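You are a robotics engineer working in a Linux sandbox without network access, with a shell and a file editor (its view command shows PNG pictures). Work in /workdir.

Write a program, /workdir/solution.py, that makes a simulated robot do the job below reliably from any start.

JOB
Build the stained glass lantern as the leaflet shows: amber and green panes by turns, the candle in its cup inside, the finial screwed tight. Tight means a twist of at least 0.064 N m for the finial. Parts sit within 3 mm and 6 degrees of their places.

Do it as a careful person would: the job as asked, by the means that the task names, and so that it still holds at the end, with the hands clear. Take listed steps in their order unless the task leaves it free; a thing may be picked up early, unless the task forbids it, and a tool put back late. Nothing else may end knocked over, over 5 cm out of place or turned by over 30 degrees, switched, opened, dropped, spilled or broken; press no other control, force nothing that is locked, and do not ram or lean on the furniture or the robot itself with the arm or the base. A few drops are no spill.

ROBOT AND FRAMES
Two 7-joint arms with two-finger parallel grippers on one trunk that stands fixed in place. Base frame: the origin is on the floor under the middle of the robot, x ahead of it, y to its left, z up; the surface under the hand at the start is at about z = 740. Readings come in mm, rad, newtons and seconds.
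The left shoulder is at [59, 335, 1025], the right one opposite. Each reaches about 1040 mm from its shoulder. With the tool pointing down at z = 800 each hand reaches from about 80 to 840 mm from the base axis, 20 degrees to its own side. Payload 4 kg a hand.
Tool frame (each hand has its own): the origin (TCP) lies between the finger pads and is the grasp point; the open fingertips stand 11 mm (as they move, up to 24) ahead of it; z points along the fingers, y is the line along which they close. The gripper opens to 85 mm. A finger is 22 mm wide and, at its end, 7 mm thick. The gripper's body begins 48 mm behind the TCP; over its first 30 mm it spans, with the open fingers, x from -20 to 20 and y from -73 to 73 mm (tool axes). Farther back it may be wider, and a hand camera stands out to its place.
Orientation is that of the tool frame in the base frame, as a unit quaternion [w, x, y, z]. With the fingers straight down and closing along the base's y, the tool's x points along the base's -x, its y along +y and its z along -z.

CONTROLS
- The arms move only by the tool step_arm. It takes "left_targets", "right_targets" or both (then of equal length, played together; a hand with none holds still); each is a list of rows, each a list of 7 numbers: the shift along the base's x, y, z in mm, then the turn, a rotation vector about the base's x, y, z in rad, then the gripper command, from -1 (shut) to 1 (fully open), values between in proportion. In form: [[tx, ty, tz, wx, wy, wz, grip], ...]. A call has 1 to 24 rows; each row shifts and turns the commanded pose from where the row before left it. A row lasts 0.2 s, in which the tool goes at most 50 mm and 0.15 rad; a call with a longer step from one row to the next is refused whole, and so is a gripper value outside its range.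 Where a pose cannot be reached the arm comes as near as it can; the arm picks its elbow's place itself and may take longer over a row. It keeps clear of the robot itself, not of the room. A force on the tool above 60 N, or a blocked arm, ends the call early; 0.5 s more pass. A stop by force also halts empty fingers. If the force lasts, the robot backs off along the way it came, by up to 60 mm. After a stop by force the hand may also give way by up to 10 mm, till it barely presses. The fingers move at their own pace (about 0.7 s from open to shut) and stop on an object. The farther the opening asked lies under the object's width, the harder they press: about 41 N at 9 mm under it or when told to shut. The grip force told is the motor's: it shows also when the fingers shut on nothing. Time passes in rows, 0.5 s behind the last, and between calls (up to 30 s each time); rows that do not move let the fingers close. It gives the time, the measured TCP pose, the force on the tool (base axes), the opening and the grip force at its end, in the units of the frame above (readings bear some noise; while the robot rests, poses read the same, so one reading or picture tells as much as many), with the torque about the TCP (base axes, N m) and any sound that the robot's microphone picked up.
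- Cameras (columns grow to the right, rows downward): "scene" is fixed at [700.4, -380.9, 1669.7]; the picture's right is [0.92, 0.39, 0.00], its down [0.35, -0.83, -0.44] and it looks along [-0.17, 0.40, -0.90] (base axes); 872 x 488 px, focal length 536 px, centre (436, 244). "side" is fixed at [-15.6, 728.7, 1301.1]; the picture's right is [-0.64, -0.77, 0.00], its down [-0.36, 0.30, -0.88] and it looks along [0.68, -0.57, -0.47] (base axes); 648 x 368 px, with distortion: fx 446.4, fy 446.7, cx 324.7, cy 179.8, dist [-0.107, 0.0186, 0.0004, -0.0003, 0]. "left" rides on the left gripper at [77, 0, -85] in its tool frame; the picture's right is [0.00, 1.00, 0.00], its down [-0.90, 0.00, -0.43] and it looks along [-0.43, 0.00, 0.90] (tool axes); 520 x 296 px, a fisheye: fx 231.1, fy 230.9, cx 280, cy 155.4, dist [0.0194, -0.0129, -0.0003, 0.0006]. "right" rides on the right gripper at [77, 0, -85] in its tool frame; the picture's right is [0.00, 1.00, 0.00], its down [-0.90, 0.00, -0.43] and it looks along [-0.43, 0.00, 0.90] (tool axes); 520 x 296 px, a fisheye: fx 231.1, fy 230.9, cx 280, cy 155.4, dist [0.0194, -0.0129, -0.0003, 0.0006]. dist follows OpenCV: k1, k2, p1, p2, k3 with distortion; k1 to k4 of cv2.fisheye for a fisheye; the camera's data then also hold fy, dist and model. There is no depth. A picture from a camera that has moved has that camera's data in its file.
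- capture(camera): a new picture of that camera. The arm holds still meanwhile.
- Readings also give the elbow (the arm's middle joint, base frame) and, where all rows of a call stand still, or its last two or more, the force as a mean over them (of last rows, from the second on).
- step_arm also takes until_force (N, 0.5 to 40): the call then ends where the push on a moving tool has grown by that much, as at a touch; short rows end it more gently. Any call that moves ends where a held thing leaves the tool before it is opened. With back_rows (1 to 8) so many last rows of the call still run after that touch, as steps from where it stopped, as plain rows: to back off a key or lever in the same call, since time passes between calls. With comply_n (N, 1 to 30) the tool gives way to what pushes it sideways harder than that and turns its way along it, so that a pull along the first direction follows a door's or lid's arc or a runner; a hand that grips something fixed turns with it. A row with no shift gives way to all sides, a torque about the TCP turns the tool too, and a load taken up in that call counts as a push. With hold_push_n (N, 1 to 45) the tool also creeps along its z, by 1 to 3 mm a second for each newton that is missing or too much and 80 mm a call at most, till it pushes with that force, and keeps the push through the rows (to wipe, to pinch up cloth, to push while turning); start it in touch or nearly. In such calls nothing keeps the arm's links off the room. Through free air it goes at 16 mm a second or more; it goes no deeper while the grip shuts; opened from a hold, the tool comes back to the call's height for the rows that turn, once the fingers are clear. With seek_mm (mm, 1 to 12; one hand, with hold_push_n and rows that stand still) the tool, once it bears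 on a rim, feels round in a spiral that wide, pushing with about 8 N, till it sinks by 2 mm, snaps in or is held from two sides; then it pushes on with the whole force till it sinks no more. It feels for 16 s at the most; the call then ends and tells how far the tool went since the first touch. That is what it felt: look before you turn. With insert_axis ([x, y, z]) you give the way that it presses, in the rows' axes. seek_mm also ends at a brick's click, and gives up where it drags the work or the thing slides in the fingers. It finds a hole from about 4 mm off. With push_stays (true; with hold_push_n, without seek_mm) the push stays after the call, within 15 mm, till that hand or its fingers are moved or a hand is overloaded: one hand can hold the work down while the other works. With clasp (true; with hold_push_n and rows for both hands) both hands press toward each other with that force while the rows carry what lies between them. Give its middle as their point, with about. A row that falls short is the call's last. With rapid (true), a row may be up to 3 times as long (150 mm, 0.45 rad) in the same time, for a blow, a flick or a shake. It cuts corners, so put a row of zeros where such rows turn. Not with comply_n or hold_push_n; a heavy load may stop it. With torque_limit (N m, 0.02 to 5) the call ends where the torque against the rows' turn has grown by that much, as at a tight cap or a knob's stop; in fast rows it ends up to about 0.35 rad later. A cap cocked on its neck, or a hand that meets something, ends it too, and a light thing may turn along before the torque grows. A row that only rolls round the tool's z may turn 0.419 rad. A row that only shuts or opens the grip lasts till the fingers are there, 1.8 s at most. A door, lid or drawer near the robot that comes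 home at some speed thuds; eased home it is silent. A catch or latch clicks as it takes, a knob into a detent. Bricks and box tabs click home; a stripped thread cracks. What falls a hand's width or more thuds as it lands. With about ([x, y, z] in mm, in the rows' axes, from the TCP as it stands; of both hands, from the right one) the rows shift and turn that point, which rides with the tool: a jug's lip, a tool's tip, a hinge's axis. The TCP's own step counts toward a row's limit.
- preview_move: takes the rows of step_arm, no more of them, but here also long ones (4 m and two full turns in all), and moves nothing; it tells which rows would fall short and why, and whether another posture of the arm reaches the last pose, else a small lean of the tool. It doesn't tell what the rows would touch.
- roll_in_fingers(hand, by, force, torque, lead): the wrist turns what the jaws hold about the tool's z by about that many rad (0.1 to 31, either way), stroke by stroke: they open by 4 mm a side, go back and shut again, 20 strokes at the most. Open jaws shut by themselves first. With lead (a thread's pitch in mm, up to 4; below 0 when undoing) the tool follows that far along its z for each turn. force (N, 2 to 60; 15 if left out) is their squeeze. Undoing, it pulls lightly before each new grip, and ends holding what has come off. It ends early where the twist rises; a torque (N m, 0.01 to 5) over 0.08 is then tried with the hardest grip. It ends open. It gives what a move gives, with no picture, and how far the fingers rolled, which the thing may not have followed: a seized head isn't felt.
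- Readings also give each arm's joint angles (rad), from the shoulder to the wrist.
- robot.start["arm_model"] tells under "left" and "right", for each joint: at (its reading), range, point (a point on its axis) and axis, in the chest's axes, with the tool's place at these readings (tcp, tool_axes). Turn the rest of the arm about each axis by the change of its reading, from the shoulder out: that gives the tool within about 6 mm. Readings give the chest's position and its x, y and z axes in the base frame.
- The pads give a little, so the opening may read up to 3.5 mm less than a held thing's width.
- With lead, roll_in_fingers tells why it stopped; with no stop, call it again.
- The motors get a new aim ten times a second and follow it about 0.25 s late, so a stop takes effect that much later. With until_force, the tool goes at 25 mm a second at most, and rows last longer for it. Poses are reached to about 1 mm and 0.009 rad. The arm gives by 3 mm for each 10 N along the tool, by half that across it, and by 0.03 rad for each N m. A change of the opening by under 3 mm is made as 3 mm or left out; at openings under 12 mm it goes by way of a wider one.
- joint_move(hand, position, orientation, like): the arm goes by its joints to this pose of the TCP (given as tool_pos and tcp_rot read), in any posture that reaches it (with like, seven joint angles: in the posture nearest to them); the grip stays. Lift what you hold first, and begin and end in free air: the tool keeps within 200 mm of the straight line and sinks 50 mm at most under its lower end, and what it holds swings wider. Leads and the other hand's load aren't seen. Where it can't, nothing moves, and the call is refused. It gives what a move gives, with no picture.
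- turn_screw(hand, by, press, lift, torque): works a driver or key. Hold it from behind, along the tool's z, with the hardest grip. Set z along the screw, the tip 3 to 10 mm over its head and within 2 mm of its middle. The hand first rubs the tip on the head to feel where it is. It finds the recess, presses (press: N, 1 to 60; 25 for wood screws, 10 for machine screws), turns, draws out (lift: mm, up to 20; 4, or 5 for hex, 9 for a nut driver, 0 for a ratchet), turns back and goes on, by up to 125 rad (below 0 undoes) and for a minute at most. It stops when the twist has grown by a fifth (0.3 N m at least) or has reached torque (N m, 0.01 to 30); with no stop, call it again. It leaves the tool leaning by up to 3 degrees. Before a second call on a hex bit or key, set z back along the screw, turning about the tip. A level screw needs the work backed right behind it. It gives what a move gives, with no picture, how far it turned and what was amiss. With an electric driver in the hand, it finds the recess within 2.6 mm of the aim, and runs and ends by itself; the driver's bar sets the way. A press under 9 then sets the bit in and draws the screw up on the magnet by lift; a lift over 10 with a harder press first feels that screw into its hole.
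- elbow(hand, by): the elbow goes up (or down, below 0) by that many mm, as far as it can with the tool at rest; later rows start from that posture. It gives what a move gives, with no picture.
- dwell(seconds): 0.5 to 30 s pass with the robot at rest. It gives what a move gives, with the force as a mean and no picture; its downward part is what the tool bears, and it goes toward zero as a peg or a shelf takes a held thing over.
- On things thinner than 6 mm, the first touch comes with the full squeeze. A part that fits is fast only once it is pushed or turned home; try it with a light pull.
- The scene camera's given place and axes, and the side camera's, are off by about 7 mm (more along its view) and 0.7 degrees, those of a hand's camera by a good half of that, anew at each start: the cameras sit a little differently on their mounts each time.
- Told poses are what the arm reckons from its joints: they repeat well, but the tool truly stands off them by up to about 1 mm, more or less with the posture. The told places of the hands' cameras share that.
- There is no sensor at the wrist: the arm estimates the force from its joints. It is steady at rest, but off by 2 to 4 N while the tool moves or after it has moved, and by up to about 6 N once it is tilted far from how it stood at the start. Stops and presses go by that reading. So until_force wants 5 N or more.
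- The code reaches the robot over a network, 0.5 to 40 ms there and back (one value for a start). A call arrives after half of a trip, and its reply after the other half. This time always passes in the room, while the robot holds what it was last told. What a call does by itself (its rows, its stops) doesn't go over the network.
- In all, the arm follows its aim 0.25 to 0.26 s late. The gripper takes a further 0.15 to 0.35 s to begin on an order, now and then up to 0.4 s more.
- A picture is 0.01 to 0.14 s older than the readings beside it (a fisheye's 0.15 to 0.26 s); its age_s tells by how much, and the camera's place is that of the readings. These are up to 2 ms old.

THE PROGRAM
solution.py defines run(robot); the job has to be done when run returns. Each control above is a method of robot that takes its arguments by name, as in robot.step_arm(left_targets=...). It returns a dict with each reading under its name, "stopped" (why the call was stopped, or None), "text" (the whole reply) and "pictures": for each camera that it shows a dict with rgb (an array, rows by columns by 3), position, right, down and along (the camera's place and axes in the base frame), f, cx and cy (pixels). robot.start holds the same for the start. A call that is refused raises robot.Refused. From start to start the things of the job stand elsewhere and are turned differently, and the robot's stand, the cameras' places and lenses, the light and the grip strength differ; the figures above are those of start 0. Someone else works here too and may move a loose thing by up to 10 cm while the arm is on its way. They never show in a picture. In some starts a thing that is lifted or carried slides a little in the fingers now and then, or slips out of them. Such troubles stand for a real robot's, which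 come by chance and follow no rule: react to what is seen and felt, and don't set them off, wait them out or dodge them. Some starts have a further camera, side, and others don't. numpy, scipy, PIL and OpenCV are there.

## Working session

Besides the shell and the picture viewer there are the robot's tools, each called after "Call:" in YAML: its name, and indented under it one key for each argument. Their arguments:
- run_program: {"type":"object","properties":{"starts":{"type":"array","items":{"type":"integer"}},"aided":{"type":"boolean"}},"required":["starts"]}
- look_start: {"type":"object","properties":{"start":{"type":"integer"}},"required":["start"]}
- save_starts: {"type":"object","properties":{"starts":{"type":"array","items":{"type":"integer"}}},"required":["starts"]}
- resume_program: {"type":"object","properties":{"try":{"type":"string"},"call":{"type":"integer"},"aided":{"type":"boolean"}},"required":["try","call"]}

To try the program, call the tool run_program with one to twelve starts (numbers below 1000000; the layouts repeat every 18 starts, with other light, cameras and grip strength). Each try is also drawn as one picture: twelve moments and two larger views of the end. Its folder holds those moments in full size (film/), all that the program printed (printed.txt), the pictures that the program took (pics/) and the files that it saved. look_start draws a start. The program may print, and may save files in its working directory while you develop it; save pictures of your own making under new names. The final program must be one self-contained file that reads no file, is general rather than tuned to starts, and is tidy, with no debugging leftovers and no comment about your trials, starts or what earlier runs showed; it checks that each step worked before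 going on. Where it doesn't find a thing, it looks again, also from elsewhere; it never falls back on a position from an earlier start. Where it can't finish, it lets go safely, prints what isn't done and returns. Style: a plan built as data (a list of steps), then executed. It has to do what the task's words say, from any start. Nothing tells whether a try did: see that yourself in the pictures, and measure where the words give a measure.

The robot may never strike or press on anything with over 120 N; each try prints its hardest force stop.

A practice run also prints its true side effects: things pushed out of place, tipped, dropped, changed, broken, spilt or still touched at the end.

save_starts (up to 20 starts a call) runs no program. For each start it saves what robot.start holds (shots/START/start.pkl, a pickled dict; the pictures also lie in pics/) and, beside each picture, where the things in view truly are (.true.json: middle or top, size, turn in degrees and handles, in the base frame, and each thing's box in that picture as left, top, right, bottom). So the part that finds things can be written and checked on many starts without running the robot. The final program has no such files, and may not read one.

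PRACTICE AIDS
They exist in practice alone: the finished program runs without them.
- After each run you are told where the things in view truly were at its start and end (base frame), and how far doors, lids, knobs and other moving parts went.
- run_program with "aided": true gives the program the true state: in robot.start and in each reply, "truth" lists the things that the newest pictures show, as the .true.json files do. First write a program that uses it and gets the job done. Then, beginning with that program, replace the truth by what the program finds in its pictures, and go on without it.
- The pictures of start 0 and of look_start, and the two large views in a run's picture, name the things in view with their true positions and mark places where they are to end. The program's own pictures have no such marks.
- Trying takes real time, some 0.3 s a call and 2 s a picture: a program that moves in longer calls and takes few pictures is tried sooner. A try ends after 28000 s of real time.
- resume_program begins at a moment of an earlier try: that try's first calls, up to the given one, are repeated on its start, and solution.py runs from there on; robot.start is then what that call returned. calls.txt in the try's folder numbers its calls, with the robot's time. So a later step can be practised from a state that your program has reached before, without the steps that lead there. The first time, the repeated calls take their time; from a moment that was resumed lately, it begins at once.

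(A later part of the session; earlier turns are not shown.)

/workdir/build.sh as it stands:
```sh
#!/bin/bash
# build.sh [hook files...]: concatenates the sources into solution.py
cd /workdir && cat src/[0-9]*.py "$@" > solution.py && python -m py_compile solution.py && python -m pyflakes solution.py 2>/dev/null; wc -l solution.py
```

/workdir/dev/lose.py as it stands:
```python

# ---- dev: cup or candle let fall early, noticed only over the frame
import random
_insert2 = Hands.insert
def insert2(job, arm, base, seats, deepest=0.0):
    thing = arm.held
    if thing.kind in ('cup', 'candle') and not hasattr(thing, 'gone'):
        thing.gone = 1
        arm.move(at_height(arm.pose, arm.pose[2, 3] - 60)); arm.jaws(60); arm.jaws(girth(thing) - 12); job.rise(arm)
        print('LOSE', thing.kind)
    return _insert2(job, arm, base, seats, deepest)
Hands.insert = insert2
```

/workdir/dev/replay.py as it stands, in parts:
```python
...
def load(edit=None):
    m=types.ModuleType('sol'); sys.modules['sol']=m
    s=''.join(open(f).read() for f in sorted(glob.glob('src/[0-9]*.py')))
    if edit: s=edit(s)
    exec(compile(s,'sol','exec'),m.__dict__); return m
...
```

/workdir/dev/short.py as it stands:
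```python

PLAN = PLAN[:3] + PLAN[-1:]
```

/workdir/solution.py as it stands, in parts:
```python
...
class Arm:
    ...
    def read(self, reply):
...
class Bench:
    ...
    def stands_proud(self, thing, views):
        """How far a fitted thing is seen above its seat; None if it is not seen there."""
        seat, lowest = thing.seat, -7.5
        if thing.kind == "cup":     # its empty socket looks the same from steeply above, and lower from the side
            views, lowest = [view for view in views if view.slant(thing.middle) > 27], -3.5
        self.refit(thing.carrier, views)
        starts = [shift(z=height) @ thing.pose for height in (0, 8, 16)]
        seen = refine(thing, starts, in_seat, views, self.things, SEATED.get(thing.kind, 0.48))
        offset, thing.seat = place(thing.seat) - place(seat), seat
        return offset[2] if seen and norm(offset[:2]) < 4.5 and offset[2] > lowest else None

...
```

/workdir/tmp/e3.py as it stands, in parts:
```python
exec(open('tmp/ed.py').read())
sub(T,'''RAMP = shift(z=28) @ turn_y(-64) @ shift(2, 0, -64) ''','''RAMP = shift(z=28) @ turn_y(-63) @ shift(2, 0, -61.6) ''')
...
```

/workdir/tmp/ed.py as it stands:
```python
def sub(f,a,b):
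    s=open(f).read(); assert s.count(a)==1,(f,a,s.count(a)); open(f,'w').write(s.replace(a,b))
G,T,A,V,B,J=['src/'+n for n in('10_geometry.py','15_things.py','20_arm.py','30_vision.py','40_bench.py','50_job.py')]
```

Call:
run_program:
  starts: [3023,3028,3027,3021,3017,3029,3030,3031]
  aided: true

```text
start 3023: the program ran to its end; ended at 222 s after 189 calls; force stops 0; side effects: none; picture: runs/047_start3023/film.png
truly, at the start (base frame, mm): lantern frame middle [644.0, 65.0, 797.0], turned -162.0 degrees; candle cup middle [434.0, 60.0, 752.0], turned 60.0 degrees; lantern candle middle [493.0, -232.0, 761.0], turned -27.0 degrees; amber pane middle [541.0, 266.0, 798.0], turned -110.0 degrees; amber pane middle [586.0, 250.0, 798.0], turned -110.0 degrees; amber pane middle [631.0, 233.0, 798.0], turned -110.0 degrees; green pane middle [557.0, -138.0, 798.0], turned -74.0 degrees; green pane middle [603.0, -124.0, 798.0], turned -74.0 degrees; green pane middle [649.0, -111.0, 798.0], turned -74.0 degrees; lantern roof middle [538.0, 446.0, 778.0], turned -61.0 degrees; finial middle [563.0, -240.0, 752.0], turned -49.0 degrees; pane rack middle [601.0, -125.0, 754.0], turned -74.0 degrees; pane rack middle [584.0, 250.0, 754.0], turned -110.0 degrees
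truly, at the end (base frame, mm): lantern frame middle [626.0, 45.0, 797.0], turned -169.0 degrees; candle cup middle [626.0, 46.0, 786.0], turned -175.0 degrees; lantern candle middle [626.0, 46.0, 799.0], turned 158.0 degrees; amber pane middle [541.0, 266.0, 798.0], turned -110.0 degrees; amber pane middle [586.0, 250.0, 798.0], turned -110.0 degrees; amber pane middle [631.0, 233.0, 798.0], turned -110.0 degrees; green pane middle [557.0, -138.0, 798.0], turned -74.0 degrees; green pane middle [603.0, -124.0, 798.0], turned -74.0 degrees; green pane middle [649.0, -111.0, 798.0], turned -74.0 degrees; lantern roof middle [538.0, 446.0, 778.0], turned -61.0 degrees; finial middle [563.0, -240.0, 752.0], turned -49.0 degrees; pane rack middle [601.0, -125.0, 754.0], turned -74.0 degrees; pane rack middle [584.0, 250.0, 754.0], turned -110.0 degrees
LOSE cup
[11] fit_round cup 34.0 | the cup slipped out
LOSE candle
[26] fit_round candle 37.0 | the candle slipped out
The lantern is built.

start 3028: the program ran to its end; ended at 190 s after 161 calls; force stops 0; side effects: none; picture: runs/047_start3028/film.png
truly, at the start (base frame, mm): lantern frame middle [604.0, 61.0, 797.0], turned 105.0 degrees; candle cup middle [420.0, 265.0, 752.0], turned -128.0 degrees; lantern candle middle [416.0, 123.0, 761.0], turned -51.0 degrees; amber pane middle [608.0, 382.0, 798.0], turned -116.0 degrees; amber pane middle [651.0, 361.0, 798.0], turned -116.0 degrees; amber pane middle [694.0, 340.0, 798.0], turned -116.0 degrees; green pane middle [477.0, -117.0, 798.0], turned -77.0 degrees; green pane middle [524.0, -106.0, 798.0], turned -77.0 degrees; green pane middle [570.0, -95.0, 798.0], turned -77.0 degrees; lantern roof middle [629.0, 555.0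, 778.0], turned -79.0 degrees; finial middle [341.0, -203.0, 752.0], turned 147.0 degrees; pane rack middle [522.0, -107.0, 754.0], turned -77.0 degrees; pane rack middle [650.0, 362.0, 754.0], turned -116.0 degrees; lantern leaflet middle [868.0, 98.0, 873.0], turned -95.0 degrees
truly, at the end (base frame, mm): lantern frame middle [604.0, 61.0, 797.0], turned 105.0 degrees; candle cup middle [604.0, 60.0, 786.0], turned 5.0 degrees; lantern candle middle [421.0, 123.0, 761.0], turned -51.0 degrees; amber pane middle [608.0, 382.0, 798.0], turned -116.0 degrees; amber pane middle [651.0, 361.0, 798.0], turned -116.0 degrees; amber pane middle [694.0, 340.0, 798.0], turned -116.0 degrees; green pane middle [477.0, -117.0, 798.0], turned -77.0 degrees; green pane middle [524.0, -106.0, 798.0], turned -77.0 degrees; green pane middle [570.0, -95.0, 798.0], turned -77.0 degrees; lantern roof middle [629.0, 555.0, 778.0], turned -79.0 degrees; finial middle [341.0, -203.0, 752.0], turned 147.0 degrees; pane rack middle [522.0, -107.0, 754.0], turned -77.0 degrees; pane rack middle [650.0, 362.0, 754.0], turned -116.0 degrees
LOSE cup
[11] fit_round cup 34.0 | the cup slipped out
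[23] fit_round candle 37.0 | something slipped out of the left hand
LOSE candle
[28] fit_round candle 37.0 | the candle slipped out
The lantern is built.

start 3027: the program ran to its end; ended at 305 s after 258 calls; force stops 0; side effects: none; picture: runs/047_start3027/film.png
truly, at the start (base frame, mm): lantern frame middle [669.0, 61.0, 797.0], turned 148.0 degrees; candle cup middle [424.0, 29.0, 752.0], turned -128.0 degrees; lantern candle middle [511.0, -150.0, 761.0], turned 168.0 degrees; amber pane middle [512.0, 246.0, 798.0], turned -63.0 degrees; amber pane middle [555.0, 269.0, 798.0], turned -63.0 degrees; amber pane middle [597.0, 291.0, 798.0], turned -63.0 degrees; green pane middle [644.0, -232.0, 798.0], turned -113.0 degrees; green pane middle [688.0, -251.0, 798.0], turned -113.0 degrees; green pane middle [732.0, -270.0, 798.0], turned -113.0 degrees; lantern roof middle [625.0, 485.0, 778.0], turned -19.0 degrees; finial middle [596.0, -449.0, 752.0], turned 150.0 degrees; pane rack middle [553.0, 268.0, 754.0], turned -63.0 degrees; pane rack middle [687.0, -251.0, 754.0], turned -113.0 degrees
truly, at the end (base frame, mm): lantern frame middle [669.0, 61.0, 797.0], turned 148.0 degrees; candle cup middle [670.0, 61.0, 786.0], turned -53.0 degrees; lantern candle middle [671.0, 60.0, 799.0], turned -66.0 degrees; amber pane middle [512.0, 246.0, 798.0], turned -63.0 degrees; amber pane middle [555.0, 269.0, 798.0], turned -63.0 degrees; amber pane middle [597.0, 291.0, 798.0], turned -63.0 degrees; green pane middle [644.0, -232.0, 798.0], turned -113.0 degrees; green pane middle [688.0, -251.0, 798.0], turned -113.0 degrees; green pane middle [732.0, -270.0, 798.0], turned -113.0 degrees; lantern roof middle [625.0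, 485.0, 778.0], turned -19.0 degrees; finial middle [596.0, -449.0, 752.0], turned 150.0 degrees; pane rack middle [553.0, 268.0, 754.0], turned -63.0 degrees; pane rack middle [687.0, -251.0, 754.0], turned -113.0 degrees
LOSE cup
[11] fit_round cup 34.0 | the cup slipped out
LOSE candle
[40] fit_round candle 37.0 | the candle slipped out
The lantern is built.

start 3021: the program ran to its end; ended at 249 s after 201 calls; force stops 0; side effects: none; picture: runs/047_start3021/film.png
truly, at the start (base frame, mm): lantern frame middle [725.0, 27.0, 797.0], turned 121.0 degrees; candle cup middle [506.0, 107.0, 752.0], turned 111.0 degrees; lantern candle middle [495.0, -67.0, 761.0], turned -121.0 degrees; amber pane middle [619.0, 233.0, 798.0], turned -94.0 degrees; amber pane middle [667.0, 230.0, 798.0], turned -94.0 degrees; amber pane middle [715.0, 227.0, 798.0], turned -94.0 degrees; green pane middle [498.0, -234.0, 798.0], turned -85.0 degrees; green pane middle [546.0, -230.0, 798.0], turned -85.0 degrees; green pane middle [594.0, -225.0, 798.0], turned -85.0 degrees; lantern roof middle [729.0, 369.0, 778.0], turned -177.0 degrees; finial middle [728.0, -248.0, 752.0], turned -22.0 degrees; pane rack middle [544.0, -230.0, 754.0], turned -85.0 degrees; pane rack middle [666.0, 230.0, 754.0], turned -94.0 degrees
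truly, at the end (base frame, mm): lantern frame middle [680.0, 54.0, 797.0], turned 124.0 degrees; candle cup middle [680.0, 54.0, 786.0], turned -98.0 degrees; lantern candle middle [680.0, 54.0, 799.0], turned 40.0 degrees; amber pane middle [619.0, 233.0, 798.0], turned -94.0 degrees; amber pane middle [667.0, 230.0, 798.0], turned -94.0 degrees; amber pane middle [715.0, 227.0, 798.0], turned -94.0 degrees; green pane middle [498.0, -234.0, 798.0], turned -85.0 degrees; green pane middle [546.0, -230.0, 798.0], turned -85.0 degrees; green pane middle [594.0, -225.0, 798.0], turned -85.0 degrees; lantern roof middle [729.0, 369.0, 778.0], turned -177.0 degrees; finial middle [728.0, -248.0, 752.0], turned -22.0 degrees; pane rack middle [544.0, -230.0, 754.0], turned -85.0 degrees; pane rack middle [666.0, 230.0, 754.0], turned -94.0 degrees
LOSE cup
[14] fit_round cup 34.0 | the cup slipped out
[26] fit_round cup 34.0 | the cup is not seen down in its seat
LOSE candle
[31] fit_round candle 37.0 | the candle slipped out
The lantern is built.

start 3017: the program ran to its end; ended at 228 s after 187 calls; force stops 0; side effects: none; picture: runs/047_start3017/film.png
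truly, at the start (base frame, mm): lantern frame middle [696.0, -11.0, 797.0], turned 87.0 degrees; candle cup middle [461.0, -39.0, 752.0], turned -143.0 degrees; lantern candle middle [531.0, -126.0, 761.0], turned -92.0 degrees; amber pane middle [680.0, 307.0, 798.0], turned -125.0 degrees; amber pane middle [719.0, 279.0, 798.0], turned -125.0 degrees; amber pane middle [759.0, 252.0, 798.0], turned -125.0 degrees; green pane middle [636.0, -187.0, 798.0], turned -84.0 degrees; green pane middle [683.0, -182.0, 798.0], turned -84.0 degrees; green pane middle [731.0, -177.0, 798.0], turned -84.0 degrees; lantern roof middle [746.0, 490.0, 778.0], turned 60.0 degrees; finial middle [635.0, -278.0, 752.0], turned -79.0 degrees; pane rack middle [682.0, -182.0, 754.0], turned -84.0 degrees; pane rack middle [718.0, 280.0, 754.0], turned -125.0 degrees
truly, at the end (base frame, mm): lantern frame middle [657.0, -29.0, 797.0], turned 95.0 degrees; candle cup middle [657.0, -30.0, 786.0], turned 90.0 degrees; lantern candle middle [656.0, -30.0, 799.0], turned 138.0 degrees; amber pane middle [680.0, 307.0, 798.0], turned -125.0 degrees; amber pane middle [719.0, 279.0, 798.0], turned -125.0 degrees; amber pane middle [759.0, 252.0, 798.0], turned -125.0 degrees; green pane middle [636.0, -187.0, 798.0], turned -84.0 degrees; green pane middle [683.0, -182.0, 798.0], turned -84.0 degrees; green pane middle [731.0, -177.0, 798.0], turned -84.0 degrees; lantern roof middle [746.0, 490.0, 778.0], turned 60.0 degrees; finial middle [635.0, -278.0, 752.0], turned -79.0 degrees; pane rack middle [682.0, -182.0, 754.0], turned -84.0 degrees
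LOSE cup
[14] fit_round cup 34.0 | the cup slipped out
LOSE candle
[26] fit_round candle 37.0 | the candle slipped out
The lantern is built.

start 3029: the program ran to its end; ended at 238 s after 211 calls; force stops 0; side effects: none; picture: runs/047_start3029/film.png
truly, at the start (base frame, mm): lantern frame middle [411.0, 4.0, 797.0], turned -166.0 degrees; candle cup middle [464.0, 163.0, 752.0], turned 86.0 degrees; lantern candle middle [572.0, -85.0, 761.0], turned -128.0 degrees; amber pane middle [567.0, 164.0, 798.0], turned -129.0 degrees; amber pane middle [604.0, 133.0, 798.0], turned -129.0 degrees; amber pane middle [641.0, 103.0, 798.0], turned -129.0 degrees; green pane middle [579.0, -225.0, 798.0], turned -105.0 degrees; green pane middle [625.0, -237.0, 798.0], turned -105.0 degrees; green pane middle [672.0, -249.0, 798.0], turned -105.0 degrees; lantern roof middle [537.0, 416.0, 778.0], turned -158.0 degrees; finial middle [567.0, -397.0, 752.0], turned -1.0 degrees; pane rack middle [624.0, -237.0, 754.0], turned -105.0 degrees; pane rack middle [603.0, 134.0, 754.0], turned -129.0 degrees
truly, at the end (base frame, mm): lantern frame middle [411.0, 4.0, 797.0], turned -166.0 degrees; candle cup middle [412.0, 4.0, 786.0], turned -170.0 degrees; lantern candle middle [411.0, 5.0, 799.0], turned 109.0 degrees; amber pane middle [567.0, 164.0, 798.0], turned -129.0 degrees; amber pane middle [604.0, 133.0, 798.0], turned -129.0 degrees; amber pane middle [641.0, 103.0, 798.0], turned -129.0 degrees; green pane middle [579.0, -225.0, 798.0], turned -105.0 degrees; green pane middle [625.0, -237.0, 798.0], turned -105.0 degrees; green pane middle [672.0, -249.0, 798.0], turned -105.0 degrees; lantern roof middle [537.0, 416.0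, 778.0], turned -158.0 degrees; finial middle [567.0, -397.0, 752.0], turned -1.0 degrees; pane rack middle [624.0, -237.0, 754.0], turned -105.0 degrees
LOSE cup
[11] fit_round cup 34.0 | the cup slipped out
[15] fit_round cup 34.0 | something slipped out of the left hand
[19] fit_round cup 34.0 | something slipped out of the left hand
LOSE candle
[30] fit_round candle 37.0 | the candle slipped out
The lantern is built.

start 3030: the program ran to its end; ended at 160 s after 131 calls; force stops 0; side effects: none; picture: runs/047_start3030/film.png
truly, at the start (base frame, mm): lantern frame middle [628.0, 48.0, 797.0], turned -71.0 degrees; candle cup middle [445.0, 167.0, 752.0], turned 46.0 degrees; lantern candle middle [431.0, 0.0, 761.0], turned -62.0 degrees; amber pane middle [579.0, 219.0, 798.0], turned -76.0 degrees; amber pane middle [626.0, 231.0, 798.0], turned -76.0 degrees; amber pane middle [672.0, 243.0, 798.0], turned -76.0 degrees; green pane middle [605.0, -201.0, 798.0], turned -96.0 degrees; green pane middle [653.0, -206.0, 798.0], turned -96.0 degrees; green pane middle [701.0, -211.0, 798.0], turned -96.0 degrees; lantern roof middle [625.0, 384.0, 778.0], turned -88.0 degrees; finial middle [383.0, -220.0, 752.0], turned 38.0 degrees; pane rack middle [651.0, -206.0, 754.0], turned -96.0 degrees; pane rack middle [624.0, 231.0, 754.0], turned -76.0 degrees
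truly, at the end (base frame, mm): lantern frame middle [628.0, 48.0, 797.0], turned -71.0 degrees; candle cup middle [628.0, 47.0, 786.0], turned -173.0 degrees; lantern candle middle [440.0, -7.0, 761.0], turned -56.0 degrees; amber pane middle [579.0, 219.0, 798.0], turned -76.0 degrees; amber pane middle [626.0, 231.0, 798.0], turned -76.0 degrees; amber pane middle [672.0, 243.0, 798.0], turned -76.0 degrees; green pane middle [605.0, -201.0, 798.0], turned -96.0 degrees; green pane middle [653.0, -206.0, 798.0], turned -96.0 degrees; green pane middle [701.0, -211.0, 798.0], turned -96.0 degrees; lantern roof middle [625.0, 384.0, 778.0], turned -88.0 degrees; finial middle [383.0, -220.0, 752.0], turned 38.0 degrees; pane rack middle [651.0, -206.0, 754.0], turned -96.0 degrees; pane rack middle [624.0, 231.0, 754.0], turned -76.0 degrees
LOSE cup
[11] fit_round cup 34.0 | the cup slipped out
LOSE candle
[22] fit_round candle 37.0 | the candle slipped out
The lantern is built.

start 3031: the program ran to its end; ended at 202 s after 158 calls; force stops 0; side effects: none; picture: runs/047_start3031/film.png
truly, at the start (base frame, mm): lantern frame middle [692.0, 116.0, 797.0], turned 109.0 degrees; candle cup middle [527.0, 135.0, 752.0], turned -14.0 degrees; lantern candle middle [463.0, 159.0, 761.0], turned -173.0 degrees; amber pane middle [556.0, 345.0, 798.0], turned -69.0 degrees; amber pane middle [601.0, 362.0, 798.0], turned -69.0 degrees; amber pane middle [646.0, 379.0, 798.0], turned -69.0 degrees; green pane middle [495.0, -115.0, 798.0], turned -92.0 degrees; green pane middle [543.0, -117.0, 798.0], turned -92.0 degrees; green pane middle [591.0, -119.0, 798.0], turned -92.0 degrees; lantern roof middle [594.0, 573.0, 778.0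], turned 150.0 degrees; finial middle [663.0, -76.0, 752.0], turned -47.0 degrees; pane rack middle [599.0, 361.0, 754.0], turned -69.0 degrees; pane rack middle [541.0, -117.0, 754.0], turned -92.0 degrees
truly, at the end (base frame, mm): lantern frame middle [692.0, 116.0, 797.0], turned 109.0 degrees; candle cup middle [692.0, 116.0, 786.0], turned -162.0 degrees; lantern candle middle [692.0, 116.0, 799.0], turned -14.0 degrees; amber pane middle [556.0, 345.0, 798.0], turned -69.0 degrees; amber pane middle [601.0, 362.0, 798.0], turned -69.0 degrees; amber pane middle [646.0, 379.0, 798.0], turned -69.0 degrees; green pane middle [495.0, -115.0, 798.0], turned -92.0 degrees; green pane middle [543.0, -117.0, 798.0], turned -92.0 degrees; green pane middle [591.0, -119.0, 798.0], turned -92.0 degrees; lantern roof middle [594.0, 573.0, 778.0], turned 150.0 degrees; finial middle [663.0, -76.0, 752.0], turned -47.0 degrees; pane rack middle [599.0, 361.0, 754.0], turned -69.0 degrees; pane rack middle [541.0, -117.0, 754.0], turned -92.0 degrees
LOSE cup
[11] fit_round cup 34.0 | the cup slipped out
LOSE candle
[22] fit_round candle 37.0 | the candle slipped out
The lantern is built.
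```

```bash
cd /workdir; for s in 3028 3030; do echo == $s; grep -n "" runs/047_start$s/notes.txt | tail -32 | cut -c1-190; done; cat tmp/show.py; cat tmp/seated.py
```

```text
== 3028
59:   fit cup in_seat OK [0.8, 0.82, 0.19] moved [-0.1, -0.7, 0.4] err [-0.6, -0.3, 0.4] tilt 0/0.0
60:== fit_round candle 37.0 t 133.1
61:[21] t=139 call=109 left grasp<take<pick<fit_round w=59.0 [416.3, 123.3, 903.5]
62:   fit candle on_table OK [0.94] moved [-0.1, -0.2, -0.0] err [-0.5, 0.2, 0.0] tilt 0/0.0
63:[22] t=141 call=112 left grasp<take<pick<fit_round w=59.0 [415.0, 123.2, 831.1]
64:   fit candle on_table OK [0.84] moved [0.1, 0.0, 0.0] err [-0.3, 0.2, 0.0] tilt 0/0.0
65:[23] t=149 call=119 left grasp<take<pick<fit_round w=37.1 [416.0, 122.9, 785.1]
66:   fit candle on_table OK [0.84] moved [0.3, 0.3, -0.0] err [0.2, 0.2, -0.0] tilt 0/0.0
67:SETBACK something slipped out of the left hand
68:== recover t 150.2
69:[24] t=155 call=126 left views_of<find<track_down<recover w=49.3 [415.4, 123.2, 904.3]
70:   fit candle on_table OK [0.96] moved [4.6, 0.0, -0.0] err [-0.2, 0.2, -0.0] tilt 0/0.0
71:== fit_round candle 37.0 t 155.9
72:[25] t=159 call=132 left grasp<take<pick<fit_round w=58.3 [420.7, 122.7, 904.2]
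73:   fit candle on_table OK [0.94] moved [0.1, 0.4, 0.0] err [-0.1, 0.6, -0.0] tilt 0/0.0
74:[26] t=162 call=135 left grasp<take<pick<fit_round w=58.3 [422.0, 123.8, 830.9]
75:   fit candle on_table OK [0.91] moved [0.1, -0.1, -0.0] err [0.0, 0.5, -0.0] tilt 0/0.0
76:[27] t=169 call=142 left grasp<take<pick<fit_round w=38.2 [421.5, 122.7, 786.3]
77:   fit candle on_table OK [0.85] moved [-0.2, 0.0, 0.0] err [0.1, -0.3, -0.0] tilt 0/0.0
78:   >> step_arm 174.0 rest<jaws<insert2<fit_round ['heard: thud']
79:[28] t=181 call=152 left look_at_load<insert<insert2<fit_round w=25.6 [603.8, 60.1, 926.1]
80:SETBACK the candle slipped out
81:== recover t 181.4
82:[29] t=185 call=157 left views_of<find<track_down<recover w=49.7 [603.9, 60.2, 956.0]
83:   fit frame on_table OK [0.93] moved [0.1, 0.4, -0.0] err [-0.4, -0.2, 0.5] tilt 0/0.0
84:   fit candle in_seat OK [0.63, 0.64, 0.67] moved [2.5, -0.4, -3.6] err [185.2, -62.6, 33.4] tilt 0/0.2
85:== fit_round candle 37.0 t 186.2
86:[30] t=187 call=160 left views_of<confirm<fit_round w=49.7 [603.9, 60.2, 956.0]
87:   fit frame on_table OK [0.92] moved [-0.0, -0.0, -0.0] err [-0.4, -0.2, 0.5] tilt 0/0.0
88:   fit candle in_seat OK [0.66, 0.58, 0.67] moved [1.4, 0.1, -7.3] err [184.1, -62.1, 29.7] tilt 0/0.3
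89:== clear_hands t 186.9
90:WORST elbow [-346.1, 23, 'move<park<make_way<travel']
== 3030
38:   fit cup on_table OK [0.76] moved [-0.1, 0.3, -0.0] err [0.2, 0.5, 0.0] tilt 0/0.0
39:[15] t=99 call=79 left grasp<take<pick<fit_round w=44.0 [446.2, 164.0, 771.2]
40:   fit cup on_table OK [0.78] moved [-0.0, -0.1, -0.0] err [0.0, -0.2, -0.0] tilt 0/0.0
41:[16] t=108 call=85 left look_at_load<insert<insert2<fit_round w=44.0 [628.8, 48.3, 911.0]
42:   fit cup in_hand OK [0.71, 0.71, 0.02, 0.19] moved [-0.3, -0.7, 0.5] err [-0.4, -0.3, 0.3] tilt 0/0.2
43:   fit frame on_table OK [0.91] moved [-0.9, -0.7, 0.0] err [-0.3, -0.8, 0.5] tilt 0/0.0
44:   lower short 0.4
45:[17] t=121 call=94 left views_of<confirm<fit_round w=56.0 [627.5, 47.2, 904.4]
46:   fit frame on_table FAIL [0.0] moved [0.0, 0.0, 0.0] err [-0.3, -0.8, 0.5] tilt 0/0.0
47:   fit cup in_seat FAIL [0.0, 0.0, 0.0] moved [0.0, 0.0, 0.0] err [-0.3, 0.2, -0.0] tilt 0/0.0
48:[18] t=126 call=97 left look_from<look_at<views_of<confirm w=56.0 [584.9, 4.1, 920.2]
49:   fit frame on_table OK [0.85] moved [0.4, 0.9, -0.0] err [0.1, 0.1, 0.5] tilt 0/0.0
50:   fit cup in_seat OK [0.82, 0.8, 0.2] moved [-0.0, -0.3, -0.3] err [0.1, 0.8, -0.3] tilt 0/0.0
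51:== fit_round candle 37.0 t 125.6
52:[19] t=130 call=102 left grasp<take<pick<fit_round w=59.2 [431.6, -0.1, 904.1]
53:   fit candle on_table OK [0.96] moved [-1.1, 0.2, -0.0] err [-0.1, 0.2, 0.0] tilt 0/0.0
54:[20] t=132 call=105 left grasp<take<pick<fit_round w=58.9 [430.8, 0.5, 830.6]
55:   fit candle on_table OK [0.9] moved [-0.0, -0.4, -0.0] err [-0.1, -0.2, 0.0] tilt 0/0.0
56:[21] t=139 call=112 left grasp<take<pick<fit_round w=37.6 [430.4, -0.0, 785.3]
57:   fit candle on_table OK [0.91] moved [-0.2, 0.6, -0.0] err [-0.5, -0.2, 0.0] tilt 0/0.0
58:[22] t=151 call=122 left look_at_load<insert<insert2<fit_round w=25.2 [628.3, 48.5, 924.9]
59:SETBACK the candle slipped out
60:== recover t 151.0
61:[23] t=155 call=127 left views_of<find<track_down<recover w=49.2 [627.7, 49.4, 954.8]
62:   fit frame on_table OK [0.95] moved [0.0, -1.2, 0.0] err [0.1, -1.1, 0.5] tilt 0/0.0
63:   fit candle in_seat OK [0.59, 0.61, 0.68] moved [2.6, -0.5, -3.6] err [190.9, 53.3, 33.4] tilt 0/0.3
64:== fit_round candle 37.0 t 155.6
65:[24] t=156 call=130 left views_of<confirm<fit_round w=49.2 [627.7, 49.4, 954.7]
66:   fit frame on_table OK [0.94] moved [0.0, 0.1, 0.0] err [0.1, -1.0, 0.5] tilt 0/0.0
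67:   fit candle in_seat OK [0.58, 0.59, 0.65] moved [2.6, -0.6, -3.7] err [190.8, 53.3, 33.3] tilt 0/0.3
68:== clear_hands t 156.3
69:WORST elbow [-388.9, 1, 'move<park<make_way<travel']
import sys; sys.path.insert(0,'dev')
from replay import *
R=Run(sys.argv[1]); ids=[int(a) for a in sys.argv[2].split(',')]
ims=[]
for i in ids:
    e=R.L[i]; v=R.view(e); im=(255*(v.raw/255.)**.8).astype(np.uint8); im=cv2.resize(im,None,fx=1.5,fy=1.5,interpolation=cv2.INTER_CUBIC)
    cv2.putText(im,str(i),(5,20),0,.7,(255,255,0),2); ims.append(im)
if len(ims)%2: ims.append(ims[0]*0)
cv2.imwrite('tmp/show.png',np.vstack([np.hstack(ims[k:k+2]) for k in range(0,len(ims),2)])[...,::-1])
import sys; sys.path.insert(0,'dev')
from replay import *
N={'cup':'candle cup','candle':'lantern candle','finial':'finial'}
rows=[]
paths=sorted(glob.glob('runs/04[2-4]_start*/log.pkl')+glob.glob('runs/03[02]_start*/log.pkl'))[int(sys.argv[1])::2]
for p in paths:
    R=Run(p[:-8]); last={}
    for i,e in enumerate(R.L):
        for t in e['truth'] or []: last[t['name']]=np.array(t['centre'])
        if i<8 or len(e['belief'])<13 or not all(n in last for n in N.values()): continue
        T=R.things(e); K={t.kind:t for t in T}; fr=K['frame']
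        on={k:np.linalg.norm((last[N[k]]-fr.middle)[:2])<6 and last[N[k]][2]<{'cup':790,'candle':803,'finial':945}[k] for k in N}
        roof_on=np.linalg.norm((K['roof'].middle-fr.middle)[:2])<6 and K['roof'].pose[2,3]<850
        panes=any(np.linalg.norm((t.middle-fr.middle)[:2])<70 for t in T if t.kind in S.PANES)
        for k,base,z in(('cup',fr,34),('candle',fr,37),('finial',K['roof'],70)):
            if k=='cup' and (on['candle'] or panes or roof_on): continue
            if k=='candle' and (not on['cup'] or panes or roof_on): continue
            if k=='finial' and not roof_on: continue
            if isinstance(K[k].carrier,FakeArm): continue
            th=S.Thing(k,S.shift(z=z),base); TT=[th if t is K[k] else t for t in T]
            if k=='candle': K['cup'].pose=fr.pose@S.shift(z=34)
            cam=np.array(e['pic']['position'])-th.middle
            if np.linalg.norm(cam)>420: continue
            v=R.view(e)
            if not v.inside(v.project(th.middle)): continue
            S.refine(base,[base.pose],S.on_table,[v],TT,0.48)
            q=S.refine(th,[S.shift(z=h)@th.pose for h in(0,8,16)],S.in_seat,[v],TT,0.0)
            off=S.place(th.seat)-[0,0,z]
            rows.append((k,bool(on[k]),np.degrees(np.arctan2(np.linalg.norm(cam[:2]),cam[2])),np.linalg.norm(cam),q,np.linalg.norm(off[:2]),off[2],p[5:-8],i))
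pickle.dump(rows,open('tmp/seated%s.pkl'%sys.argv[1],'wb'))
```

```bash
cd /workdir; cat dev/replay.py; python tmp/show.py runs/047_start3028 29,30,20,28; ls runs | sed 's/_.*//' | uniq -c | tail -22 | tr '\n' ' '; du -sh runs; df -h /workdir | tail -1
```

```text
import os; os.environ['OMP_NUM_THREADS']='1'
import sys,types,pickle,glob,numpy as np,cv2
sys.path.insert(0,'dev')
np.set_printoptions(precision=2,suppress=True,linewidth=220)
def load(edit=None):
    m=types.ModuleType('sol'); sys.modules['sol']=m
    s=''.join(open(f).read() for f in sorted(glob.glob('src/[0-9]*.py')))
    if edit: s=edit(s)
    exec(compile(s,'sol','exec'),m.__dict__); return m
S=load()
class FakeArm:
    def __init__(s,side): s.side=side; s.mount=np.eye(4); s.whites=[]
class Run:
        s.L=pickle.load(open(path+'/log.pkl','rb')); s.arms={k:FakeArm(k) for k in('left','right')}
        for e in s.L[:8]: s.view(e)
    def view(s,e):
        a=s.arms[e['side']]; a.pose=e['tool']; a.width=e['w']; a.mount=e['mount']; v=S.View(a,e['pic']); v.raw=e['pic']['rgb']; return v
    def things(s,e):
        T=[S.Thing(k,p) for k,p in e['belief']]
        if e['held'] is not None and e['held'] is not False: a=s.arms[e['side']]; a.pose=e['tool']; T[e['held']].hand_over(a)
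        return T
def draw(view,things,which=None,scale=3,crop=None,gamma=0.75):
    im=(255*(view.raw/255.)**gamma).astype(np.uint8)
    im=cv2.resize(im,None,fx=scale,fy=scale,interpolation=cv2.INTER_CUBIC)
    for t in (things if which is None else which):
        o=S.Outline(t,view,things)
        if len(o.points)<1: continue
        px,n=o.pixels(); off,cl,ok,_=o.measure(1.5)
        for p,c in zip(px,ok):
            cv2.circle(im,tuple(np.round(((p+.5)*scale-.5)*16).astype(int).tolist()),14,(0,255,0) if c>.5 else (255,0,0),-1,cv2.LINE_AA,4)
    if crop is not None:
        x0,y0,x1,y1=[int(c*scale) for c in crop]; im=im[y0:y1,x0:x1]
    return im
def best(thing,starts,play,views,things):
    seat=thing.seat; out=(0,seat)
    for p in starts:
        thing.pose=p; S.adjust({thing:play(thing)},views,things,reaches=(5,3,2,1.5)); q=S.quality(thing,views,things)
        if q>out[0]: out=(q,thing.seat)
    thing.seat=seat
    return out
      1 022       1 023       6 024      10 029      12 030       6 031      10 032       3 033       6 034       2 035       2 036       2 037       4 038       1 039       2 040       6 041       9 042       6 043       8 044       8 045       5 046       8 047 8.7G	runs
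/dev/vda        252G   11G   71G  14% /
```

View /workdir/tmp/show.png

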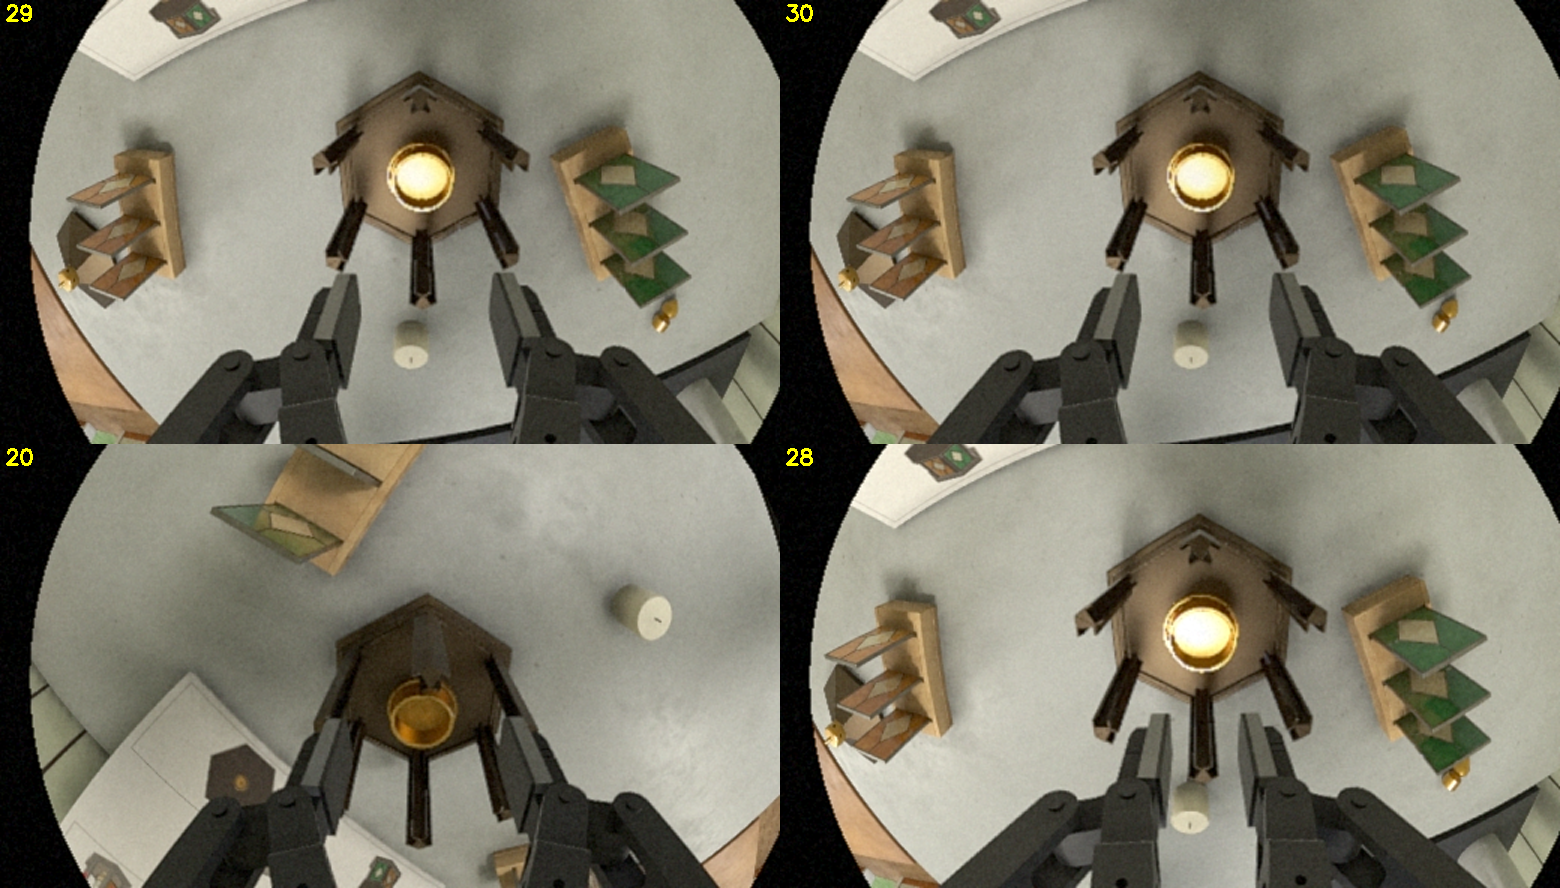

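```bash
cd /workdir; sed -i "s#runs/04\[2-4\]_start#runs/04[2-7]_start#" tmp/seated.py; (python tmp/seated.py 0 & python tmp/seated.py 1; wait); cat > tmp/seated_s2.py <<'EOF'
import pickle,numpy as np
rows=pickle.load(open('tmp/seated0.pkl','rb'))+pickle.load(open('tmp/seated1.pkl','rb'))
lim={'cup':.48,'candle':.62,'finial':.3}
for k in lim:
    for lo,hi in((0,15),(15,22),(22,27),(27,35),(35,45),(45,90)):
        for on in(True,False):
            r=[x for x in rows if x[0]==k and x[1]==on and lo<=x[2]<hi]
            if not r: continue
            q=np.array([x[4] for x in r]); xy=np.array([x[5] for x in r]); z=np.array([x[6] for x in r])
            a=(q>lim[k])&(xy<4.5)&(z>-7.5); b=a&(z>-3.5); c=b&(z<4)
            print(k,lo,hi,'ON ' if on else 'off',len(r),'q',np.percentile(q,[0,10,50,90,100]).round(2),'acc',a.sum(),b.sum(),c.sum(),'z',np.percentile(z[a],[0,50,100]).round(1) if a.any() else '')
EOF
python tmp/seated_s2.py
```

```text
cup 0 15 ON  3 q [0.74 0.77 0.87 0.95 0.97] acc 3 3 0 z [11.1 17.7 20.3]
cup 0 15 off 4 q [0.7  0.73 0.86 0.97 0.98] acc 4 4 0 z [10.1 15.3 16.3]
cup 15 22 ON  149 q [0.2  0.47 0.61 0.89 0.95] acc 130 125 115 z [-5.8  1.5  7. ]
cup 15 22 off 25 q [0.05 0.33 0.61 0.69 0.7 ] acc 17 16 16 z [-3.6 -0.5  2.6]
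cup 27 35 ON  32 q [0.4  0.5  0.62 0.84 0.86] acc 29 29 29 z [-0.4  1.4  3.5]
cup 27 35 off 138 q [0.   0.   0.11 0.76 0.89] acc 11 0 0 z [-7.5 -6.7 -4.1]
cup 35 45 ON  18 q [0.25 0.31 0.35 0.78 0.85] acc 7 7 7 z [-0.6  0.   0.7]
cup 35 45 off 28 q [0.03 0.05 0.28 0.73 0.76] acc 0 0 0 z 
cup 45 90 ON  93 q [0.   0.   0.   0.46 0.77] acc 9 9 9 z [-2.9 -1.3 -0.4]
cup 45 90 off 139 q [0.   0.   0.   0.55 0.81] acc 1 0 0 z [-4.9 -4.9 -4.9]
candle 0 15 off 3 q [0.   0.   0.   0.03 0.04] acc 0 0 0 z 
candle 15 22 ON  54 q [0.   0.   0.92 0.95 0.97] acc 36 36 36 z [-2.5 -0.1  3.8]
candle 15 22 off 14 q [0.   0.08 0.52 0.65 0.65] acc 3 1 1 z [-5.5 -3.8 -3.2]
candle 22 27 ON  59 q [0.83 0.87 0.91 0.95 0.97] acc 59 59 59 z [-3.5 -0.4  2.4]
candle 22 27 off 62 q [0.   0.18 0.4  0.53 0.65] acc 0 0 0 z 
candle 27 35 ON  125 q [0.78 0.88 0.93 0.95 0.98] acc 125 125 125 z [-1.9  0.3  2.9]
candle 27 35 off 26 q [0.03 0.07 0.11 0.13 0.27] acc 0 0 0 z 
candle 35 45 ON  110 q [0.07 0.75 0.86 0.97 0.99] acc 109 109 100 z [-1.2  2.1  5.7]
candle 35 45 off 20 q [0.08 0.09 0.17 0.26 0.31] acc 0 0 0 z 
candle 45 90 ON  80 q [0.   0.   0.89 0.99 1.  ] acc 55 55 55 z [-0.5  0.8  2.7]
candle 45 90 off 88 q [0.   0.   0.01 0.26 0.42] acc 0 0 0 z 
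finial 0 15 off 1 q [0.46 0.46 0.46 0.46 0.46] acc 0 0 0 z 
finial 15 22 off 6 q [0.36 0.36 0.4  0.45 0.46] acc 0 0 0 z 
finial 22 27 ON  96 q [0.35 0.4  0.56 0.79 0.86] acc 96 95 91 z [-3.8 -2.   5.1]
finial 22 27 off 1 q [0.05 0.05 0.05 0.05 0.05] acc 0 0 0 z 
finial 27 35 ON  11 q [0.38 0.4  0.45 0.56 0.67] acc 11 10 10 z [-3.8 -2.9 -0.8]
finial 27 35 off 65 q [0.   0.02 0.05 0.09 0.25] acc 0 0 0 z 
finial 35 45 ON  1 q [0.96 0.96 0.96 0.96 0.96] acc 1 1 1 z [0.4 0.4 0.4]
finial 35 45 off 20 q [0.   0.02 0.05 0.07 0.08] acc 0 0 0 z 
finial 45 90 off 166 q [0.   0.   0.02 0.14 0.43] acc 5 5 4 z [ 1.7  2.7 10.9]
```

```bash
cd /workdir; cat > /tmp/e.py <<'EOF'
exec(open('tmp/ed.py').read())
sub(B,'''        if thing.kind == "cup":     # its empty socket looks the same from steeply above, and lower from the side
''','''        if thing.kind in ("cup", "candle"):     # only from the side do they differ from their empty seats
''')
EOF
python /tmp/e.py; ./build.sh dev/hook.py dev/lose.py dev/short.py; cp solution.py tmp/solution_048_dev.py; grep -n "" runs/047_start3021/notes.txt | sed -n 45,95p | cut -c1-170
```

```text
1771 solution.py
45:   fit cup on_table OK [0.8] moved [1.5, 2.1, 0.0] err [0.7, -0.3, 0.0] tilt 0/0.0
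46:== fit_round cup 34.0 t 110.1
47:[17] t=114 call=93 left grasp<take<pick<fit_round w=64.8 [508.5, 110.0, 905.0]
48:   fit cup on_table OK [0.77] moved [-0.4, 0.6, -0.0] err [0.3, 0.3, 0.0] tilt 0/0.0
49:[18] t=116 call=96 left grasp<take<pick<fit_round w=64.8 [508.9, 109.8, 814.8]
50:   fit cup on_table OK [0.78] moved [0.5, 0.4, 0.0] err [0.9, 0.7, 0.0] tilt 0/0.0
51:[19] t=122 call=101 left grasp<take<pick<fit_round w=44.0 [508.6, 111.0, 770.3]
52:   fit cup on_table OK [0.74] moved [-0.5, 0.1, 0.0] err [0.2, 1.2, 0.0] tilt 0/0.0
53:[20] t=131 call=107 left look_at_load<insert<insert2<fit_round w=44.0 [681.9, 55.3, 910.6]
54:   fit cup in_hand OK [0.57, 0.56, 0.05, 0.19] moved [-0.1, -0.0, 0.4] err [0.1, 0.1, 0.7] tilt 0/0.5
55:   fit frame on_table OK [0.94] moved [-0.8, 0.4, -0.0] err [0.2, 0.6, 0.5] tilt 0/0.0
56:   lower short 0.5
57:[21] t=144 call=116 left views_of<confirm<fit_round w=56.1 [680.4, 54.8, 904.1]
58:   fit frame on_table FAIL [0.0] moved [0.0, 0.0, 0.0] err [0.2, 0.6, 0.5] tilt 0/0.0
59:   fit cup in_seat FAIL [0.0, 0.0, 0.0] moved [0.0, 0.0, 0.0] err [-0.8, 0.6, -0.0] tilt 0/0.0
60:[22] t=149 call=119 left look_from<look_at<views_of<confirm w=56.1 [601.2, 30.8, 919.0]
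61:   fit frame on_table OK [0.96] moved [0.7, -0.1, -0.0] err [0.9, 0.6, 0.5] tilt 0/0.0
62:   fit cup in_seat FAIL [0.4, 0.42, 0.27] moved [0.0, 0.0, 0.0] err [-0.1, 0.6, -0.0] tilt 0/0.0
63:[23] t=153 call=122 left look_from<look_at<views_of<confirm w=56.1 [624.3, 80.2, 920.7]
64:   fit frame on_table FAIL [0.0] moved [0.0, 0.0, 0.0] err [0.9, 0.6, 0.5] tilt 0/0.0
65:   fit cup in_seat FAIL [0.0, 0.0, 0.0] moved [0.0, 0.0, 0.0] err [-0.1, 0.6, -0.0] tilt 0/0.0
66:[24] t=157 call=125 left look_from<look_at<views_of<confirm w=56.1 [645.8, 129.2, 920.3]
67:   fit frame on_table OK [0.97] moved [-0.7, -0.1, -0.0] err [0.3, 0.4, 0.5] tilt 0/0.0
68:   fit cup in_seat FAIL [0.4, 0.37, 0.17] moved [0.0, 0.0, 0.0] err [-0.7, 0.4, -0.0] tilt 0/0.0
69:[25] t=158 call=127 left views_of<find<track_down<confirm w=56.1 [645.8, 129.2, 920.4]
70:   fit frame on_table OK [0.96] moved [-0.0, 0.0, 0.0] err [0.2, 0.5, 0.5] tilt 0/0.0
71:   fit cup in_seat FAIL [0.4, 0.37, 0.15] moved [0.0, 0.0, 0.0] err [-0.8, 0.5, -0.0] tilt 0/0.0
72:   fit cup on_table FAIL [] moved [0.0, 0.0, 0.0] err [-0.7, 0.4, -34.0] tilt 0/0.0
73:[26] t=165 call=131 left look_from<look_at<views_of<find w=56.1 [588.8, 10.3, 998.9]
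74:   fit frame on_table OK [0.96] moved [0.2, -0.1, 0.0] err [0.4, 0.4, 0.5] tilt 0/0.0
75:   fit cup in_seat OK [0.99, 0.99, 0.93] moved [0.4, 0.2, 0.9] err [-0.2, 0.6, 0.9] tilt 0/0.0
76:SETBACK the cup is not seen down in its seat
77:== recover t 165.4
78:== fit_round cup 34.0 t 167.1
79:[27] t=168 call=135 left views_of<confirm<fit_round w=56.1 [588.8, 10.3, 999.0]
80:   fit frame on_table OK [0.95] moved [0.4, 0.0, -0.0] err [0.8, 0.4, 0.5] tilt 0/0.0
81:   fit cup in_seat OK [0.64, 0.65, 0.62] moved [-0.0, -0.0, 1.5] err [-0.2, 0.3, 1.5] tilt 0/0.0
82:== fit_round candle 37.0 t 167.9
83:[28] t=172 call=140 left grasp<take<pick<fit_round w=59.2 [496.7, -66.0, 904.0]
84:   fit candle on_table OK [0.95] moved [-0.5, 0.0, -0.0] err [0.5, 0.6, 0.0] tilt 0/0.0
85:[29] t=174 call=143 left grasp<take<pick<fit_round w=59.2 [495.4, -67.1, 830.7]
86:   fit candle on_table OK [0.89] moved [0.1, -0.1, 0.0] err [0.6, 0.4, 0.0] tilt 0/0.0
87:[30] t=182 call=150 left grasp<take<pick<fit_round w=37.5 [496.1, -66.5, 785.2]
88:   fit candle on_table OK [0.82] moved [0.1, 0.3, -0.0] err [-0.2, 0.6, 0.0] tilt 0/0.0
89:[31] t=196 call=160 left look_at_load<insert<insert2<fit_round w=25.7 [680.6, 54.7, 925.0]
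90:SETBACK the candle slipped out
91:== recover t 195.6
92:[32] t=199 call=165 left views_of<find<track_down<recover w=49.6 [680.4, 55.4, 954.6]
93:   fit frame on_table OK [0.91] moved [-0.2, 0.1, -0.0] err [0.6, 0.4, 0.5] tilt 0/0.0
94:   fit candle in_seat FAIL [0.56, 0.5, 0.35] moved [0.0, 0.0, 0.0] err [198.6, 130.4, 37.0] tilt 0/0.0
95:   fit candle on_table FAIL [0.0] moved [0.0, 0.0, 0.0] err [13.8, 9.6, 0.0] tilt 0/0.0
```

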